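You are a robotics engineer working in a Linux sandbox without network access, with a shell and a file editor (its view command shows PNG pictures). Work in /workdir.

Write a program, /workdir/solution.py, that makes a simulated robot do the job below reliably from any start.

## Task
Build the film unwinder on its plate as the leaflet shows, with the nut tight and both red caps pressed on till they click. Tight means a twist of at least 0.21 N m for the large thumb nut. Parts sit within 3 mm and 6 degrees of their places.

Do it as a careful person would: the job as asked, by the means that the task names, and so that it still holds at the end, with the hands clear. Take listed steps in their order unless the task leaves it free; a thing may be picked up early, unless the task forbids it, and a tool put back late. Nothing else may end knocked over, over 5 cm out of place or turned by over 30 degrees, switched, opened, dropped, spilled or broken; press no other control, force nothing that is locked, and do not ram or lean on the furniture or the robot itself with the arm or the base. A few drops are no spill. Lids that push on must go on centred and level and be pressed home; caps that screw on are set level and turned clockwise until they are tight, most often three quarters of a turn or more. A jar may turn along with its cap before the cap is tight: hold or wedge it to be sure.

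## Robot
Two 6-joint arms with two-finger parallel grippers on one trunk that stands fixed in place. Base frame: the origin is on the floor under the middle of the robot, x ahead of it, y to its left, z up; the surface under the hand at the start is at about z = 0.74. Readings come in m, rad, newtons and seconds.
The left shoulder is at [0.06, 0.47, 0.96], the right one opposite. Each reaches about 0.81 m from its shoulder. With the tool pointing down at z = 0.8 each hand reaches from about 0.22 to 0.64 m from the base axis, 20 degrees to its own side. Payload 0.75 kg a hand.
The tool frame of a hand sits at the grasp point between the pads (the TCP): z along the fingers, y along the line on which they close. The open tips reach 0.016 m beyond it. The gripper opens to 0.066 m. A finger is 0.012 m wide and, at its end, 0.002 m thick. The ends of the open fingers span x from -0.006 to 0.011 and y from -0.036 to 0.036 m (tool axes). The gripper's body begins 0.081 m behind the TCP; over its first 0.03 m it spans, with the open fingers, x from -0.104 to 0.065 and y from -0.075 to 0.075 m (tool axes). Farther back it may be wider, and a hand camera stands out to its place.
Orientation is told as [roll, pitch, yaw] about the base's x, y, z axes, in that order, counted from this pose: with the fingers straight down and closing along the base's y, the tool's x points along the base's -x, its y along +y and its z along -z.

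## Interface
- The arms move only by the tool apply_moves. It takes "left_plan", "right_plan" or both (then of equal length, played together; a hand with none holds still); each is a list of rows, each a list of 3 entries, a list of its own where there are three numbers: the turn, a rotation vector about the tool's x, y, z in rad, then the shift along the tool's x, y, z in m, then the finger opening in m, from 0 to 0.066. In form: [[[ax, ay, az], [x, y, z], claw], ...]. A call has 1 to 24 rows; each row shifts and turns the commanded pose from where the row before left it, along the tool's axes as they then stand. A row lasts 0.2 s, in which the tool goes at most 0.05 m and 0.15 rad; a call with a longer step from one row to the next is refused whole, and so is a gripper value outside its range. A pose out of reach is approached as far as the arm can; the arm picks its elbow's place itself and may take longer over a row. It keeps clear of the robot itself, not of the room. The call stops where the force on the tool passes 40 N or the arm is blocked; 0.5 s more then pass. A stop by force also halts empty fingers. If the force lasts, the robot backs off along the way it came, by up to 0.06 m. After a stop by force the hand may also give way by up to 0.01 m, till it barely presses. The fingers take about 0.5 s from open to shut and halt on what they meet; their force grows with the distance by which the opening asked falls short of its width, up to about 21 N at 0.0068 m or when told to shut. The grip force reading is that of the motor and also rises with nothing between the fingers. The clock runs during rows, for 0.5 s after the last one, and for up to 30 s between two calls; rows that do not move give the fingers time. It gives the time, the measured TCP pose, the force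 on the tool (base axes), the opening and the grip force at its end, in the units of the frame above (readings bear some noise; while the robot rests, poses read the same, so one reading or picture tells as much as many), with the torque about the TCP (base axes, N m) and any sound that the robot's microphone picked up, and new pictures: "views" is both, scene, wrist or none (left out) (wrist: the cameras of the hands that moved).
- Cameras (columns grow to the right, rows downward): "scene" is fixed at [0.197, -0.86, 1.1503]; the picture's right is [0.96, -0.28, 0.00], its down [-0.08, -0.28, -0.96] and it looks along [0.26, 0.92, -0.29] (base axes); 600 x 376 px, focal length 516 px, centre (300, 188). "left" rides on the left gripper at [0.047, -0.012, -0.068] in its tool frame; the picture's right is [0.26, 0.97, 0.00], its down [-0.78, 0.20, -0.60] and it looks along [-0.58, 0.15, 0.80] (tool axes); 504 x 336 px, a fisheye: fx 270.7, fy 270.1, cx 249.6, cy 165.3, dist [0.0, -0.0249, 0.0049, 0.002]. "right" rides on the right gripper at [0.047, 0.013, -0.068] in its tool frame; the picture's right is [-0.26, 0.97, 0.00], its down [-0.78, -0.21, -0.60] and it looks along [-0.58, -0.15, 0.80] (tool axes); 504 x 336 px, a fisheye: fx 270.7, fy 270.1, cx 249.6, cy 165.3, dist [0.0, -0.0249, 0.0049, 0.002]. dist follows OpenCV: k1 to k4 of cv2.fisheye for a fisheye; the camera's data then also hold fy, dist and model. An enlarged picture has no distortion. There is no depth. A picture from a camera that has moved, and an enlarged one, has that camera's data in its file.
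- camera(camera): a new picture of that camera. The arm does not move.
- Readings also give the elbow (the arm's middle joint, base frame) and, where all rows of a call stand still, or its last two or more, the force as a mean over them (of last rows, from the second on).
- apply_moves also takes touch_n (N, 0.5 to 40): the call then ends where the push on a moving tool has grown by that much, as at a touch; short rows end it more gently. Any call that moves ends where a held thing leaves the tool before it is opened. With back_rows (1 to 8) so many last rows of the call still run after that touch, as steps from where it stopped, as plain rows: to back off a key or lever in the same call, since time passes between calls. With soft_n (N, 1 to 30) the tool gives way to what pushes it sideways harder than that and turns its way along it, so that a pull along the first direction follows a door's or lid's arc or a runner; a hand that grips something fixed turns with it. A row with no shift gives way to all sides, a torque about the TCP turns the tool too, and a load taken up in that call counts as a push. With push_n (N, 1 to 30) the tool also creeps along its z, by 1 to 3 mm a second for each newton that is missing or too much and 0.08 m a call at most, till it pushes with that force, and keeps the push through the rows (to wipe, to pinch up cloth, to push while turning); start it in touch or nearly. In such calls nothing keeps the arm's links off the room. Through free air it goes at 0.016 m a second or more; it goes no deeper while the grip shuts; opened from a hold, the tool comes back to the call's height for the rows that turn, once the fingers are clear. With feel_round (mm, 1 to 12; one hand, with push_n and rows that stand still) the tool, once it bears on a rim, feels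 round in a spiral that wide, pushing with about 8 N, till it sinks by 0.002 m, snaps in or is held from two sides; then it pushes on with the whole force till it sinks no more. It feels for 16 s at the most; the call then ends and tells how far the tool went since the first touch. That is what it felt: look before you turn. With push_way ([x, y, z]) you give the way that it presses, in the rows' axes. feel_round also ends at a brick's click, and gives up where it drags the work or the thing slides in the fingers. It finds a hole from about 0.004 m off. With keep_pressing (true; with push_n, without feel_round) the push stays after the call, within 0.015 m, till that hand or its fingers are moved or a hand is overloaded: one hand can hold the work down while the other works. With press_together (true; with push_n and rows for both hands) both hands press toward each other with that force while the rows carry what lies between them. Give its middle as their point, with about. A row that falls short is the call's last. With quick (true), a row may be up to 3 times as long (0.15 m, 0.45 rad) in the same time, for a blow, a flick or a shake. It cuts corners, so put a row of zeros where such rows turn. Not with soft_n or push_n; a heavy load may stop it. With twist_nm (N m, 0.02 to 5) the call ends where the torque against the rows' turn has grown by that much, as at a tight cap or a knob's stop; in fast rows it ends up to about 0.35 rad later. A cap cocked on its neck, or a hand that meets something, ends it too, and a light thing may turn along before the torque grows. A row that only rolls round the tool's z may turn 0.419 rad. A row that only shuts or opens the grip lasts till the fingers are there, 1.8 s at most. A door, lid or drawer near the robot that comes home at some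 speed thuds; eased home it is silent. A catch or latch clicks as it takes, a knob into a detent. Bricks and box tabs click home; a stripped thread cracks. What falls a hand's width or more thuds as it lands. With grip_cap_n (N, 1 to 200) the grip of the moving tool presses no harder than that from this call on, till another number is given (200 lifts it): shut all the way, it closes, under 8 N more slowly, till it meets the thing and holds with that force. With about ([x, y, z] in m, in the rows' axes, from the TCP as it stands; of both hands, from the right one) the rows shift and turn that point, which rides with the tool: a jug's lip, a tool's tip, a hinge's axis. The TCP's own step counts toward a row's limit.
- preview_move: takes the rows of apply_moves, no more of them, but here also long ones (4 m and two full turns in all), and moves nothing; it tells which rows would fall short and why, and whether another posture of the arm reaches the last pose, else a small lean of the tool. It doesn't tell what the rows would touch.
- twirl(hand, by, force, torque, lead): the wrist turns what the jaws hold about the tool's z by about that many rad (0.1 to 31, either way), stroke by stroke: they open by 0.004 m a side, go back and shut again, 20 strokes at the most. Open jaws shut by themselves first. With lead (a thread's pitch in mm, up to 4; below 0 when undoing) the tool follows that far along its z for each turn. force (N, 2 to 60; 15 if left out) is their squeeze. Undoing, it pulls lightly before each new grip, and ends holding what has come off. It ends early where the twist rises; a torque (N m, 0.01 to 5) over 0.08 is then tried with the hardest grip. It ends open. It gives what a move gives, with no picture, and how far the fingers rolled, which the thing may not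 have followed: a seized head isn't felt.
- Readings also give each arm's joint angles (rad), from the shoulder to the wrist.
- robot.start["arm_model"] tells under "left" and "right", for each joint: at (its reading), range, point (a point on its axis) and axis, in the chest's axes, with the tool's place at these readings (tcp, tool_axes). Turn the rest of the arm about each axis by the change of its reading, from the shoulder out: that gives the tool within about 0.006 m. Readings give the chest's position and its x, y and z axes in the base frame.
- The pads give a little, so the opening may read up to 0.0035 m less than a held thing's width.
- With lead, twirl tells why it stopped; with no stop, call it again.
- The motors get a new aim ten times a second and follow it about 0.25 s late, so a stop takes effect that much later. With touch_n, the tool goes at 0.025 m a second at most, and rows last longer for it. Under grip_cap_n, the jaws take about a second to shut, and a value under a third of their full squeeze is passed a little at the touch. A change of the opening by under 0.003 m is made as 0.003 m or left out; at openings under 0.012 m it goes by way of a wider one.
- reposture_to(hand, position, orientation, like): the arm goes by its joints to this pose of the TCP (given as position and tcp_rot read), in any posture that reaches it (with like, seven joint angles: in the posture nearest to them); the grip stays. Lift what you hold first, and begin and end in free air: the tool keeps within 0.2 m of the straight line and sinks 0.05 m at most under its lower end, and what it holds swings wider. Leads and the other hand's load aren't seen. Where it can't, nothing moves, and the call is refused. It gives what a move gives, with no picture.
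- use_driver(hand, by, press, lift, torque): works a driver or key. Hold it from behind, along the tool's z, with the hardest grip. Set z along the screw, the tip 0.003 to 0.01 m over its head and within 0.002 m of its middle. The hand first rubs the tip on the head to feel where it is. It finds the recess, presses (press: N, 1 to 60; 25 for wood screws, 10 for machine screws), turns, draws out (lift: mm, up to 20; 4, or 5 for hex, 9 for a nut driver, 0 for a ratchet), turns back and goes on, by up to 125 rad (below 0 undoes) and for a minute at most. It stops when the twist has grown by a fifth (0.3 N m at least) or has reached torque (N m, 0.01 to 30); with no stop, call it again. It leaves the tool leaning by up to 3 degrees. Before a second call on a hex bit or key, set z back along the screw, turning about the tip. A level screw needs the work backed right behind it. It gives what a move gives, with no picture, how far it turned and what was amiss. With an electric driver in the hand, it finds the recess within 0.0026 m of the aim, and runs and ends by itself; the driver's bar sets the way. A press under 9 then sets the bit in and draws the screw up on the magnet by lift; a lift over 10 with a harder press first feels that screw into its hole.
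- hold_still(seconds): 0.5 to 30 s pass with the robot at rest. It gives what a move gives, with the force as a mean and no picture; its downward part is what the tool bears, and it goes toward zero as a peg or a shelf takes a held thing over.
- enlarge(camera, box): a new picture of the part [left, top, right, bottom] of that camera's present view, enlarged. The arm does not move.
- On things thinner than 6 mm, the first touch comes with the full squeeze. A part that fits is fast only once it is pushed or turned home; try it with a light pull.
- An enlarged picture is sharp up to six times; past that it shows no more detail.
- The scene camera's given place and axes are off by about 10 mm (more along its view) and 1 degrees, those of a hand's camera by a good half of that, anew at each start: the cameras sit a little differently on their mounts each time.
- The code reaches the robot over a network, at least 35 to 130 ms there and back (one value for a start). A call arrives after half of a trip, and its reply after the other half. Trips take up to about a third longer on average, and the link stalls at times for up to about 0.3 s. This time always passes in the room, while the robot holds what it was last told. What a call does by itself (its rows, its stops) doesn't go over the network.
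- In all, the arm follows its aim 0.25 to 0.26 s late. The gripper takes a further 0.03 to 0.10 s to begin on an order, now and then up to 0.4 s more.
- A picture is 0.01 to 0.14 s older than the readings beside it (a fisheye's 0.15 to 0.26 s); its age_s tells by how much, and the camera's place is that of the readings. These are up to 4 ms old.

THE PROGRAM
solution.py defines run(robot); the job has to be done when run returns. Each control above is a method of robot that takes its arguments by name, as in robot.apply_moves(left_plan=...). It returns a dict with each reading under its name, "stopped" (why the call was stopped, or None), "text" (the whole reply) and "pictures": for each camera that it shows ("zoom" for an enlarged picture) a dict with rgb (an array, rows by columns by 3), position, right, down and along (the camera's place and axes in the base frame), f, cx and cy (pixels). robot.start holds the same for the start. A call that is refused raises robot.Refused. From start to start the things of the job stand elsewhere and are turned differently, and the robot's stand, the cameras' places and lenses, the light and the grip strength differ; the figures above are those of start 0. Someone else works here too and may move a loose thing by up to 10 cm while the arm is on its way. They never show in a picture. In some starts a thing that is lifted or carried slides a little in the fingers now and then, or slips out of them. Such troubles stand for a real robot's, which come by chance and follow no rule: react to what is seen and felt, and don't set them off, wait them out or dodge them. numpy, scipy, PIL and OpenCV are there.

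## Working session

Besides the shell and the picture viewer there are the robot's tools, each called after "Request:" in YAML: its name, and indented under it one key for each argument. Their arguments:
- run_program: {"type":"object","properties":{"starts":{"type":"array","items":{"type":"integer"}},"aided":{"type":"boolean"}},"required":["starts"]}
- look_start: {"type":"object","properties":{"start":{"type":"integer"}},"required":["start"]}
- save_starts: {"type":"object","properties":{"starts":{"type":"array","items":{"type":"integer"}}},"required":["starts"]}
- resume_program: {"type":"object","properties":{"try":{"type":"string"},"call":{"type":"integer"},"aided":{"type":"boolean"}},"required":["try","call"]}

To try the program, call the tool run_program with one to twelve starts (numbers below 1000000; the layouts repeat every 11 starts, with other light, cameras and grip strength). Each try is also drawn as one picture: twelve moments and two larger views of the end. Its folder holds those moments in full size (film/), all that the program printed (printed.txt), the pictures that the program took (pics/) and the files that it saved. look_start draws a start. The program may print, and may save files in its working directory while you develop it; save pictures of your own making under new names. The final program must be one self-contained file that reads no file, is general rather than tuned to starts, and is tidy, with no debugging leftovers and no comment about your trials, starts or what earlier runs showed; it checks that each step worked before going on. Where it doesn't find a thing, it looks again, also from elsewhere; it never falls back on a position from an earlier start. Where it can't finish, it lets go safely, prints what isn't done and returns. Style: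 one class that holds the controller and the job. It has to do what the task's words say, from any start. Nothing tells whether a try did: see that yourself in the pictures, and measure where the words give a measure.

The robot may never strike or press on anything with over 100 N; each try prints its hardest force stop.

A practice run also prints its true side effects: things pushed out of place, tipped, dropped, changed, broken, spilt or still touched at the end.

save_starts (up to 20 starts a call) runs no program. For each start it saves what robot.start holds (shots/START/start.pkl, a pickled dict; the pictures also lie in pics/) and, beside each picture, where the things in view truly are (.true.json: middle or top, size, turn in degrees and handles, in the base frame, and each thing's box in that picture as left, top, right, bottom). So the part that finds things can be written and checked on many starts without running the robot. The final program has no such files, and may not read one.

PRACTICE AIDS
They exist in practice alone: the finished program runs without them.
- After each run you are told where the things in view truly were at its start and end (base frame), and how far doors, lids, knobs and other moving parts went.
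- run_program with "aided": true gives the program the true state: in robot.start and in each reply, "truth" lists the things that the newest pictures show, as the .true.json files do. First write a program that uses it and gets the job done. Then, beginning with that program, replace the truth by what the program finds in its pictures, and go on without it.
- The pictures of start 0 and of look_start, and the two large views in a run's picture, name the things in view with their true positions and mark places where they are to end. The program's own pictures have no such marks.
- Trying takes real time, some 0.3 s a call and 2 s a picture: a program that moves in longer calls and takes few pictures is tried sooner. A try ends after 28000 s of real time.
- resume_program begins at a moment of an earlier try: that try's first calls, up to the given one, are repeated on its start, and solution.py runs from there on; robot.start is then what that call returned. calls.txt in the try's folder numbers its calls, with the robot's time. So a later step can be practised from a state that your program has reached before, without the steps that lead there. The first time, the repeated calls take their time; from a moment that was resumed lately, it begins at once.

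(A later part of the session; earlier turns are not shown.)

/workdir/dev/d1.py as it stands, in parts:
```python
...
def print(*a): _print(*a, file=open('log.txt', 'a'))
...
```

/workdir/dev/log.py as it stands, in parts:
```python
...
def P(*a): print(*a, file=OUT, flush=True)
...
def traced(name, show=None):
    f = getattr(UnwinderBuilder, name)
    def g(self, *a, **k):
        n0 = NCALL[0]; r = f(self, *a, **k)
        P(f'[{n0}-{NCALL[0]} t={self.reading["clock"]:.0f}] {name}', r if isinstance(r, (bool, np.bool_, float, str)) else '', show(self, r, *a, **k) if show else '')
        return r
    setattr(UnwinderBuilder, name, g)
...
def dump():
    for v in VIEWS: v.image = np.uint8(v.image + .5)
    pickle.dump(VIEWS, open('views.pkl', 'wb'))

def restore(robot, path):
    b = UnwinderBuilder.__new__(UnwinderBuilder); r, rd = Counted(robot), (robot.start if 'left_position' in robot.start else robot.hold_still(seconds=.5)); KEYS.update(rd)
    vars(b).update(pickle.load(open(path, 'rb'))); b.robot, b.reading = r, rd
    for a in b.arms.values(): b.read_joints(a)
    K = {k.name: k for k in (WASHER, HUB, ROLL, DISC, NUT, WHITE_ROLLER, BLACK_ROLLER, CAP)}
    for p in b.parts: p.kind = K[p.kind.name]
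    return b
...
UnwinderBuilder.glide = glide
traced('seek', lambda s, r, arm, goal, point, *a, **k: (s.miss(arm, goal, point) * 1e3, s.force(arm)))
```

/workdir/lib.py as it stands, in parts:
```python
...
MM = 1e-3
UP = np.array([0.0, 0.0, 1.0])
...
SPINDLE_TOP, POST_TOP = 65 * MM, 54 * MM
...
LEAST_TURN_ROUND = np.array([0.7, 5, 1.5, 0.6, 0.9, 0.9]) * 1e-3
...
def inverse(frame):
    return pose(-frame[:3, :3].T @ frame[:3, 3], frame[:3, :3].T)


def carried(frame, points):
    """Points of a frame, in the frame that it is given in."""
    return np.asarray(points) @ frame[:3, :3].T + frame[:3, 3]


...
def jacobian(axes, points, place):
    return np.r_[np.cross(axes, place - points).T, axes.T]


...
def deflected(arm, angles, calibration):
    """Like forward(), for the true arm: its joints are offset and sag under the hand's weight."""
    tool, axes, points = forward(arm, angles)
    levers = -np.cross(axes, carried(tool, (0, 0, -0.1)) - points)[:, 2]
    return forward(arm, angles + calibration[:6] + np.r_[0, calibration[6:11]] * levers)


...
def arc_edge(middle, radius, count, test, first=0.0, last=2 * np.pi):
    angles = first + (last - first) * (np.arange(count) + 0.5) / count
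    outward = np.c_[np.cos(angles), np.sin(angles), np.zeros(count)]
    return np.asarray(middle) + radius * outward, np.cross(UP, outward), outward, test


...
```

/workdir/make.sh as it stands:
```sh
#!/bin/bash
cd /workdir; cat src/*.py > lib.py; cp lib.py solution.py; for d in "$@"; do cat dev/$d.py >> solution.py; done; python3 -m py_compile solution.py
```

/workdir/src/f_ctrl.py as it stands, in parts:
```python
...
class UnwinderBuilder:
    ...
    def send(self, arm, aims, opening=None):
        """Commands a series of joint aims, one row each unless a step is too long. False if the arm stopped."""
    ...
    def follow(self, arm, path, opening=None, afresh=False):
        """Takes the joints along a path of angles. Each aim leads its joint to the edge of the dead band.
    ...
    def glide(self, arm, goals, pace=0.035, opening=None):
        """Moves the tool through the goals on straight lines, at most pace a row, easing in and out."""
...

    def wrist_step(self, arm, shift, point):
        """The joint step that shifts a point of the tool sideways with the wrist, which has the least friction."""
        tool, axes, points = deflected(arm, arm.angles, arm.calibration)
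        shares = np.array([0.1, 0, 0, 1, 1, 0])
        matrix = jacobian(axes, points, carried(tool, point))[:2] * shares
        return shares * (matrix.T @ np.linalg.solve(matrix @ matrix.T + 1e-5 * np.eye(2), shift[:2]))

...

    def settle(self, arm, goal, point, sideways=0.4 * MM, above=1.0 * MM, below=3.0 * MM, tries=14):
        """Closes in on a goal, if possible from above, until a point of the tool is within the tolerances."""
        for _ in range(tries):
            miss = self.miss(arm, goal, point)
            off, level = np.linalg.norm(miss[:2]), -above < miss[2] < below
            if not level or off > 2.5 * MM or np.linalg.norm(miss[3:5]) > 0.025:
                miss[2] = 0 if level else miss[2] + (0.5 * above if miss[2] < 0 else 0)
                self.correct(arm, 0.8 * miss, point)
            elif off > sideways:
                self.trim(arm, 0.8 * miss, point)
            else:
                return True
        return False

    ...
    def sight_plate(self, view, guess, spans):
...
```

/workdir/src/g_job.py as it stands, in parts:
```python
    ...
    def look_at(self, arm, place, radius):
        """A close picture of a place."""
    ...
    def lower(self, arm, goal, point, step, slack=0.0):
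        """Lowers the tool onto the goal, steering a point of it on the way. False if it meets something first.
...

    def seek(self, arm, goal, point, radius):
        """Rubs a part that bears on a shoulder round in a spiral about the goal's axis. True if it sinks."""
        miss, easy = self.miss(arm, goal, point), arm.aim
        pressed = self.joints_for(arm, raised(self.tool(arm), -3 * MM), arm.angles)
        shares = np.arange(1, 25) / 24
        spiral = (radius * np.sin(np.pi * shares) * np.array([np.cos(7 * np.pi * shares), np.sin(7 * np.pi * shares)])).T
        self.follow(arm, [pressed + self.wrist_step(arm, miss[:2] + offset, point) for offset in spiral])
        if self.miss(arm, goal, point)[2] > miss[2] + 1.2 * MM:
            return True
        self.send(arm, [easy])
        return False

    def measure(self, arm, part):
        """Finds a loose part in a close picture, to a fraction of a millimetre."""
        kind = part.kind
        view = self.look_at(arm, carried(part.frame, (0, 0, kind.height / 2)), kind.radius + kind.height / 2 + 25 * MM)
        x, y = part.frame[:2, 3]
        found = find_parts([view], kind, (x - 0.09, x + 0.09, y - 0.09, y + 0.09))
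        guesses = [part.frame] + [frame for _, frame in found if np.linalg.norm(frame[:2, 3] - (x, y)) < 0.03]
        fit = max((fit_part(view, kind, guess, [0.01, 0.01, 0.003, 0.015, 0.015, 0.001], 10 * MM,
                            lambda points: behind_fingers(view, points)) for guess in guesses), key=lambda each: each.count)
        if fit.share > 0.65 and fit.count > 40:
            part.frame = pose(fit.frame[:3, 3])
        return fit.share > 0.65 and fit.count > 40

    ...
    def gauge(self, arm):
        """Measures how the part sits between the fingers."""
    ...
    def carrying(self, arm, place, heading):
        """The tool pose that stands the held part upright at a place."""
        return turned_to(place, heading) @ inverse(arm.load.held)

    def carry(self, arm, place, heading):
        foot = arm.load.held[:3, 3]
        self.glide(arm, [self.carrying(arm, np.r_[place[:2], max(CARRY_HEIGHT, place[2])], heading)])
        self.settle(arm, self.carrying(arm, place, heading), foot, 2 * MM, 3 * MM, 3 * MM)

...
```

```bash
cd /workdir && python3 - <<'EOF'
s = open('src/f_ctrl.py').read()
old = s[s.index("    def wrist_step("):s.index("    def settle(self")]
new = '''    def fine_step(self, arm, shift, point):
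        """The joint step that shifts a point of the tool with the wrist and, if it is to rise or sink, the elbow."""
        tool, axes, points = deflected(arm, arm.angles, arm.calibration)
        shares = np.array([0.1, 0, len(shift) > 2, 1, 1, 0])
        matrix = jacobian(axes, points, carried(tool, point))[:len(shift)] * shares
        return shares * (matrix.T @ np.linalg.solve(matrix @ matrix.T + 1e-5 * np.eye(len(shift)), shift))

    def trim(self, arm, miss, point):
        """Takes out a small sideways miss."""
        step = self.fine_step(arm, miss[:2], point)
        step[(step * arm.way < 0) & (np.abs(step) < LEAST_TURN_ROUND)] = 0
        return self.follow(arm, [arm.angles + step])

'''
s = s.replace(old, new)
open('src/f_ctrl.py', 'w').write(s)
s = open('src/g_job.py').read()
old = s[s.index("    def seek("):s.index("    def measure(")]
s = s.replace(old, '''    def peck(self, arm, goal, point):
        """Lifts a part off a shoulder, sets it down again over the goal and rubs it round. True if it sinks."""
        miss, easy, way = self.miss(arm, goal, point), arm.aim, arm.way
        over = np.r_[miss[:2], 0]
        shifts = [2 * MM * UP] + [over + height * MM * UP for height in (2, 2, 0.5, -1, -2)]
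        shifts += list(arc_edge(over - 3 * MM * UP, 0.8 * MM, 8, None)[0]) + [over - 3 * MM * UP]
        self.follow(arm, [arm.angles + self.fine_step(arm, shift, point) for shift in shifts])
        if self.miss(arm, goal, point)[2] > miss[2] + 1.2 * MM:
            return True
        self.send(arm, [easy])
        arm.way = way
        return False

''')
open('src/g_job.py', 'w').write(s)
s = open('dev/log.py').read().replace("traced('seek'", "traced('peck'"); open('dev/log.py', 'w').write(s)
EOF
cat > dev/j5.py <<'EOF'
def run(robot):
    b = restore(robot, '/workdir/runs/020_start3/picked77.pkl')
    try:
        part = b.parts[6]; arm = b.arms['right']; heading = .75
        def over(level, d=(0, 0)): return b.carrying(arm, carried(b.plate, (*(np.array(part.post) + d), level)), heading)
        b.carry(arm, carried(b.plate, (*part.post, POST_TOP + 10 * MM)), heading)
        b.sight_plate(b.look_at(arm, b.plate[:3, 3], 0.13), b.plate, (8, 4, 3)); b.gauge(arm); foot = part.held[:3, 3]
        for k, a in enumerate(np.arange(14) * 2.4):
            d = 1.3 * MM * np.array([np.cos(a), np.sin(a)]) + (-.3 * MM, .9 * MM)
            b.settle(arm, over(.050, d), foot, .5 * MM, 2 * MM, 2 * MM, 6)
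            ok = b.lower(arm, over(.039, d), foot, 2.5 * MM, .2 * MM)
            P('TRIAL', k, d * 1e3, 'through' if ok else 'blocked', carried(inverse(b.plate), carried(b.tool(arm), foot)) * 1e3)
            if not ok:
                for r, t in enumerate([None] + list(np.arange(12) * 2.4)):
                    o = 0 if t is None else (1.1 + .07 * r) * MM * np.array([np.cos(t), np.sin(t)])
                    if b.peck(arm, over(.039, d + o), foot): break
                at = carried(inverse(b.plate), carried(b.tool(arm), foot)) * 1e3
                ok = b.lower(arm, over(.039), foot, 2.5 * MM, 1.5 * MM)
                P('TRIAL', k, 'pecks', r + 1, 'through' if ok else 'blocked', at)
            b.glide(arm, [over(.051)])
        b.gauge(arm)
    except Exception: P(traceback.format_exc())
    finally: dump()
EOF
./make.sh log j5
```

```text
(no output)
```

Request:
resume_program:
  try: "020_start3"
  call: 629

```text
start 3: the program ran to its end; ended at 922 s after 203 calls; force stops 0; side effects: uw roller0 is still touched; picture: runs/022_start3/film.png
truly, at the start (base frame, m): brake washer middle [0.608, -0.057, 0.744], turned 115.0 degrees; roll hub middle [0.324, -0.199, 0.756], turned -88.0 degrees; guard film roll middle [0.321, 0.086, 0.755], turned -180.0 degrees; clamp disc middle [0.291, -0.048, 0.747], turned 150.0 degrees; black guide roller middle [0.466, -0.212, 0.762], turned -1.0 degrees; white guide roller middle [0.606, -0.289, 0.762], turned 0.0 degrees; large thumb nut middle [0.592, -0.167, 0.747], turned -163.0 degrees; red end cap middle [0.55, 0.15, 0.747], turned 108.0 degrees; red end cap middle [0.507, 0.143, 0.747], turned 77.0 degrees; yellow lead middle [0.326, 0.229, 0.743]; yellow plug middle [0.451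, 0.207, 0.746], turned 90.0 degrees; yellow plug middle [0.451, 0.251, 0.746], turned 90.0 degrees; red tape gun middle [0.409, -0.371, 0.769], turned 10.0 degrees; blue lead middle [0.326, 0.317, 0.743]; blue plug middle [0.451, 0.295, 0.746], turned 90.0 degrees; blue plug middle [0.451, 0.339, 0.746], turned 90.0 degrees
truly, at the end (base frame, m): roll hub middle [0.48, -0.019, 0.772], turned -154.0 degrees; guard film roll middle [0.48, -0.019, 0.774], turned 161.0 degrees; clamp disc middle [0.48, -0.02, 0.796], turned 132.0 degrees; black guide roller middle [0.448, -0.116, 0.826], turned 3.0 degrees; white guide roller middle [0.514, -0.116, 0.77], turned 18.0 degrees; large thumb nut middle [0.48, -0.02, 0.81], turned 78.0 degrees; red end cap middle [0.55, 0.15, 0.747], turned 108.0 degrees; red end cap middle [0.507, 0.143, 0.747], turned 77.0 degrees; red tape gun middle [0.409, -0.371, 0.769], turned 10.0 degrees; blue lead middle [0.326, 0.317, 0.743]; red lead middle [0.326, 0.405, 0.743]; yellow lead middle [0.326, 0.229, 0.743]; unwinder leaflet middle [0.76, -0.117, 0.873], turned -92.0 degrees; blue plug middle [0.451, 0.339, 0.746], turned 90.0 degrees; red plug middle [0.451, 0.383, 0.746], turned 90.0 degrees; blue plug middle [0.451, 0.295, 0.746], turned 90.0 degrees
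```

```bash
cd /workdir && grep 'TRIAL\|peck\|fit\|!!\|Error' runs/022_start3/log.txt | cut -c1-170
```

```text
    fit black roller share 0.96 n 129 moved [ 0.8  1.2 -0.3  3.5  6.6  0. ] tilt [ 9.6 -1.2]
TRIAL 0 [1.  0.9] through [-33.5 -60.7  37.3]
TRIAL 1 [-1.3  1.8] through [-33.7 -60.8  39.4]
TRIAL 2 [-0.2 -0.4] blocked [-33.2 -62.7  44. ]
[41-42 t=763] peck True (array([ 0.7, -0.4,  1.7, -0.3,  7.7,  0.3]), array([-5.4, -4.8,  0. ]))
TRIAL 2 pecks 1 through [-33.9 -62.   37.3]
TRIAL 3 [0.5 1.9] blocked [-31.5 -58.5  52.3]
[51-52 t=774] peck True (array([ 1.2,  2.8, -7.7,  1.7, -8.7, -2.8]), array([3.4, 3. , 3.3]))
TRIAL 3 pecks 1 through [-33.7 -62.9  46.7]
TRIAL 4 [-1.6  0.7] blocked [-34.9 -60.7  44. ]
[70-72 t=793] peck False (array([ 0.1, -1.2, -5.3, -9. ,  3.5, -6.1]), array([-7.2, -8.3,  3. ]))
[72-73 t=796] peck True (array([ 0.6, -0.1, -1.2, -2.3,  9.4, -7.5]), array([3.7, 2.4, 2.6]))
TRIAL 4 pecks 2 through [-34.  -61.2  40.2]
TRIAL 5 [0.8 0.2] blocked [-30.8 -59.4  43.9]
[88-89 t=813] peck True (array([ 0.1, -1.4, -1.9,  0. ,  7.6, -5. ]), array([3.3, 2.5, 4.1]))
TRIAL 5 pecks 1 through [-32.3 -60.4  40.9]
TRIAL 6 [-0.6  2.2] blocked [-33.2 -61.3  44. ]
[105-107 t=830] peck False (array([-0.1, -0.6, -5.1, -1.4,  9.2, -4.8]), array([-6.1, -5.5,  0.1]))
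[107-108 t=834] peck True (array([-0.3,  0.3,  0.1, -0.4, 14.7, -5. ]), array([3.4, 2.2, 1.2]))
TRIAL 6 pecks 2 through [-32.1 -60.1  38.9]
TRIAL 7 [-0.9 -0.3] blocked [-33.6 -61.7  44. ]
[122-123 t=849] peck True (array([-1. , -1. , -0.2, -1.8, -1.7, -0.7]), array([-9.3, -5.8,  0.7]))
TRIAL 7 pecks 1 through [-32.9 -61.3  39.2]
TRIAL 8 [0.9 1.3] blocked [-31.2 -60.8  44. ]
[136-137 t=863] peck True (array([ 1.2,  0.5,  1.1,  0.8,  3.9, -5.4]), array([4.9, 4.3, 2.2]))
TRIAL 8 pecks 1 through [-33.3 -61.1  37.9]
TRIAL 9 [-1.5  1.4] through [-34.2 -61.2  37.9]
TRIAL 10 [ 0.3 -0.3] blocked [-33.7 -62.6  43.8]
[161-162 t=886] peck True (array([ 0.8, -0.6,  3.1, -1.6,  6. , -2. ]), array([-1.6, -1.3,  1.3]))
TRIAL 10 pecks 1 through [-33.6 -61.7  35.9]
TRIAL 11 [0.1 2.1] through [-34.  -61.1  37.5]
TRIAL 12 [-1.4  0.2] through [-34.2 -60.9  39.4]
TRIAL 13 [1.  0.6] blocked [-31.8 -60.   43.8]
[199-200 t=920] peck True (array([ 1.2,  0.3,  0.4, -1.8, -2.9,  5.1]), array([-4.1, -2.9,  0.8]))
TRIAL 13 pecks 1 through [-33.2 -61.7  38.6]
    fit black roller share 0.93 n 125 moved [  0.4  -0.    0.1  -2.6 -11.5  -0. ] tilt [-23.2  -8.1]
```

```bash
cd /workdir; head -32 runs/018_start3/log.txt | grep -v '!!\|^      [cg]' | cut -c1-200; python3 - <<'EOF'
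import pickle,sys
sys.path.insert(0,'/workdir')
print([v.call for v in pickle.load(open('/workdir/runs/018_start3/views.pkl','rb'))][:8])
EOF
python3 dev/show.py 018_start3 v/a.png 5 12 18
```

```text
    turned 1 [ 0.5 33.2 61.7] h -0.05 F [-11.1 -13.6  -0.4] Mz 0.05 roll -0.01 lead [ 4.2  5.2 -4.1 -4.4  3.2  7.7] w 28.3
    open 2 [ 0.4 33.2 61.7] h -0.05 F [-10.6 -12.9   0.1] Mz 0.07 roll 0.00 lead [ 3.7  2.   2.2 -3.7 -2.6  5.6] w 44.4
    back 3 [ 0.3 33.4 60.5] h 1.70 F [-13.8 -12.3   0.2] Mz -0.06 roll 0.01 lead [ 0.9  5.8 -3.1  2.2  0.4 -0.3] w 44.4
[3-3 t=307] settle True [-0.3  1.6  2.5  4.  -1.6  2.9]
    fit thumb nut share 0.68 n 49 moved [ 2.4 -1.9  0.7 25.  24.1 -0. ] tilt [ 24.1 -25. ]
nut 0 [ 2.4 33.1 63.7]
    shut 6 [ 0.7 33.8 60.6] h 1.70 F [-11.1  -9.2   0.4] Mz -0.04 roll -0.02 lead [ 1.5  3.2  1.8  0.5 -1.1  0.2] w 29.0
    turned 7 [ 0.1 34.7 59.9] h -0.05 F [-7.5 -9.6  2.5] Mz 0.00 roll -0.07 lead [ 6.  -3.4 13.1 -3.3 -9.   8.3] w 28.5
    open 8 [-0.4 35.4 60. ] h -0.05 F [-6.6 -9.1  0.5] Mz 0.01 roll -0.02 lead [  4.6  -4.5  15.8  -3.1 -10.7   3.1] w 43.7
    back 9 [-2.  32.2 57.6] h 1.69 F [-13.2 -11.    0.9] Mz -0.04 roll 0.03 lead [ -1.8  14.3 -19.5   6.8  11.3  -6.2] w 43.7
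[9-10 t=320] settle True [ 0.4  0.4  1.1  3.5  1.  -2.9]
    fit thumb nut share 0.99 n 71 moved [-0.1 -0.2 -1.   1.2 -0.6 -0. ] tilt [-0.6 -1.2]
nut 1 [-0.1 34.8 62.7]
    shut 13 [-0.7 35.1 62.6] h 1.71 F [-3.2 -2.7  4. ] Mz 0.07 roll 0.04 lead [-0.8  4.3  0.5  1.8 -5.8  4.9] w 29.0
    turned 14 [ 0.2 34.6 62.1] h -0.05 F [-12.2 -15.6   4.1] Mz 0.11 roll 0.06 lead [  5.   16.2 -16.4  -2.9   8.7   8.4] w 29.0
    open 15 [ 0.2 35.4 59.5] h -0.06 F [-4.3 -4.8  1.9] Mz -0.05 roll 0.00 lead [ 3.8  6.  -5.  -2.2  3.5  2.3] w 43.9
    back 16 [-0.7 34.6 62.1] h 1.70 F [-13.4 -11.7  -0.2] Mz -0.12 roll -0.05 lead [-1.2  8.5 -9.7  2.6  4.8 -6.3] w 43.9
[16-16 t=333] settle True [ 0.7  0.4  0.6  2.  -1.9  3. ]
    fit thumb nut share 1.00 n 72 moved [-0.2 -0.3 -0.2  1.1  0.  -0. ] tilt [ 0.  -1.1]
nut 2 [-0.2 34.7 62.5]
    shut 19 [-0.5 34.9 62.2] h 1.70 F [-11.4  -9.7   1.4] Mz -0.06 roll -0.03 lead [ -0.9   9.2 -11.2   1.1   7.5  -3.3] w 28.5
    turned 20 [ 0.1 34.8 61.7] h -0.04 F [-3.  -5.5  2.5] Mz 0.03 roll 0.04 lead [  4.   10.  -10.9  -3.    9.7   8.7] w 28.3
    open 21 [-0.1 33.8 60.3] h -0.05 F [3.4 4.1 2.9] Mz -0.03 roll 0.02 lead [ 3.4  3.7 -3.1  0.1 -0.3 -1.5] w 44.4
[5, 12, 18, 24, 30, 36, 42, 48]
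```

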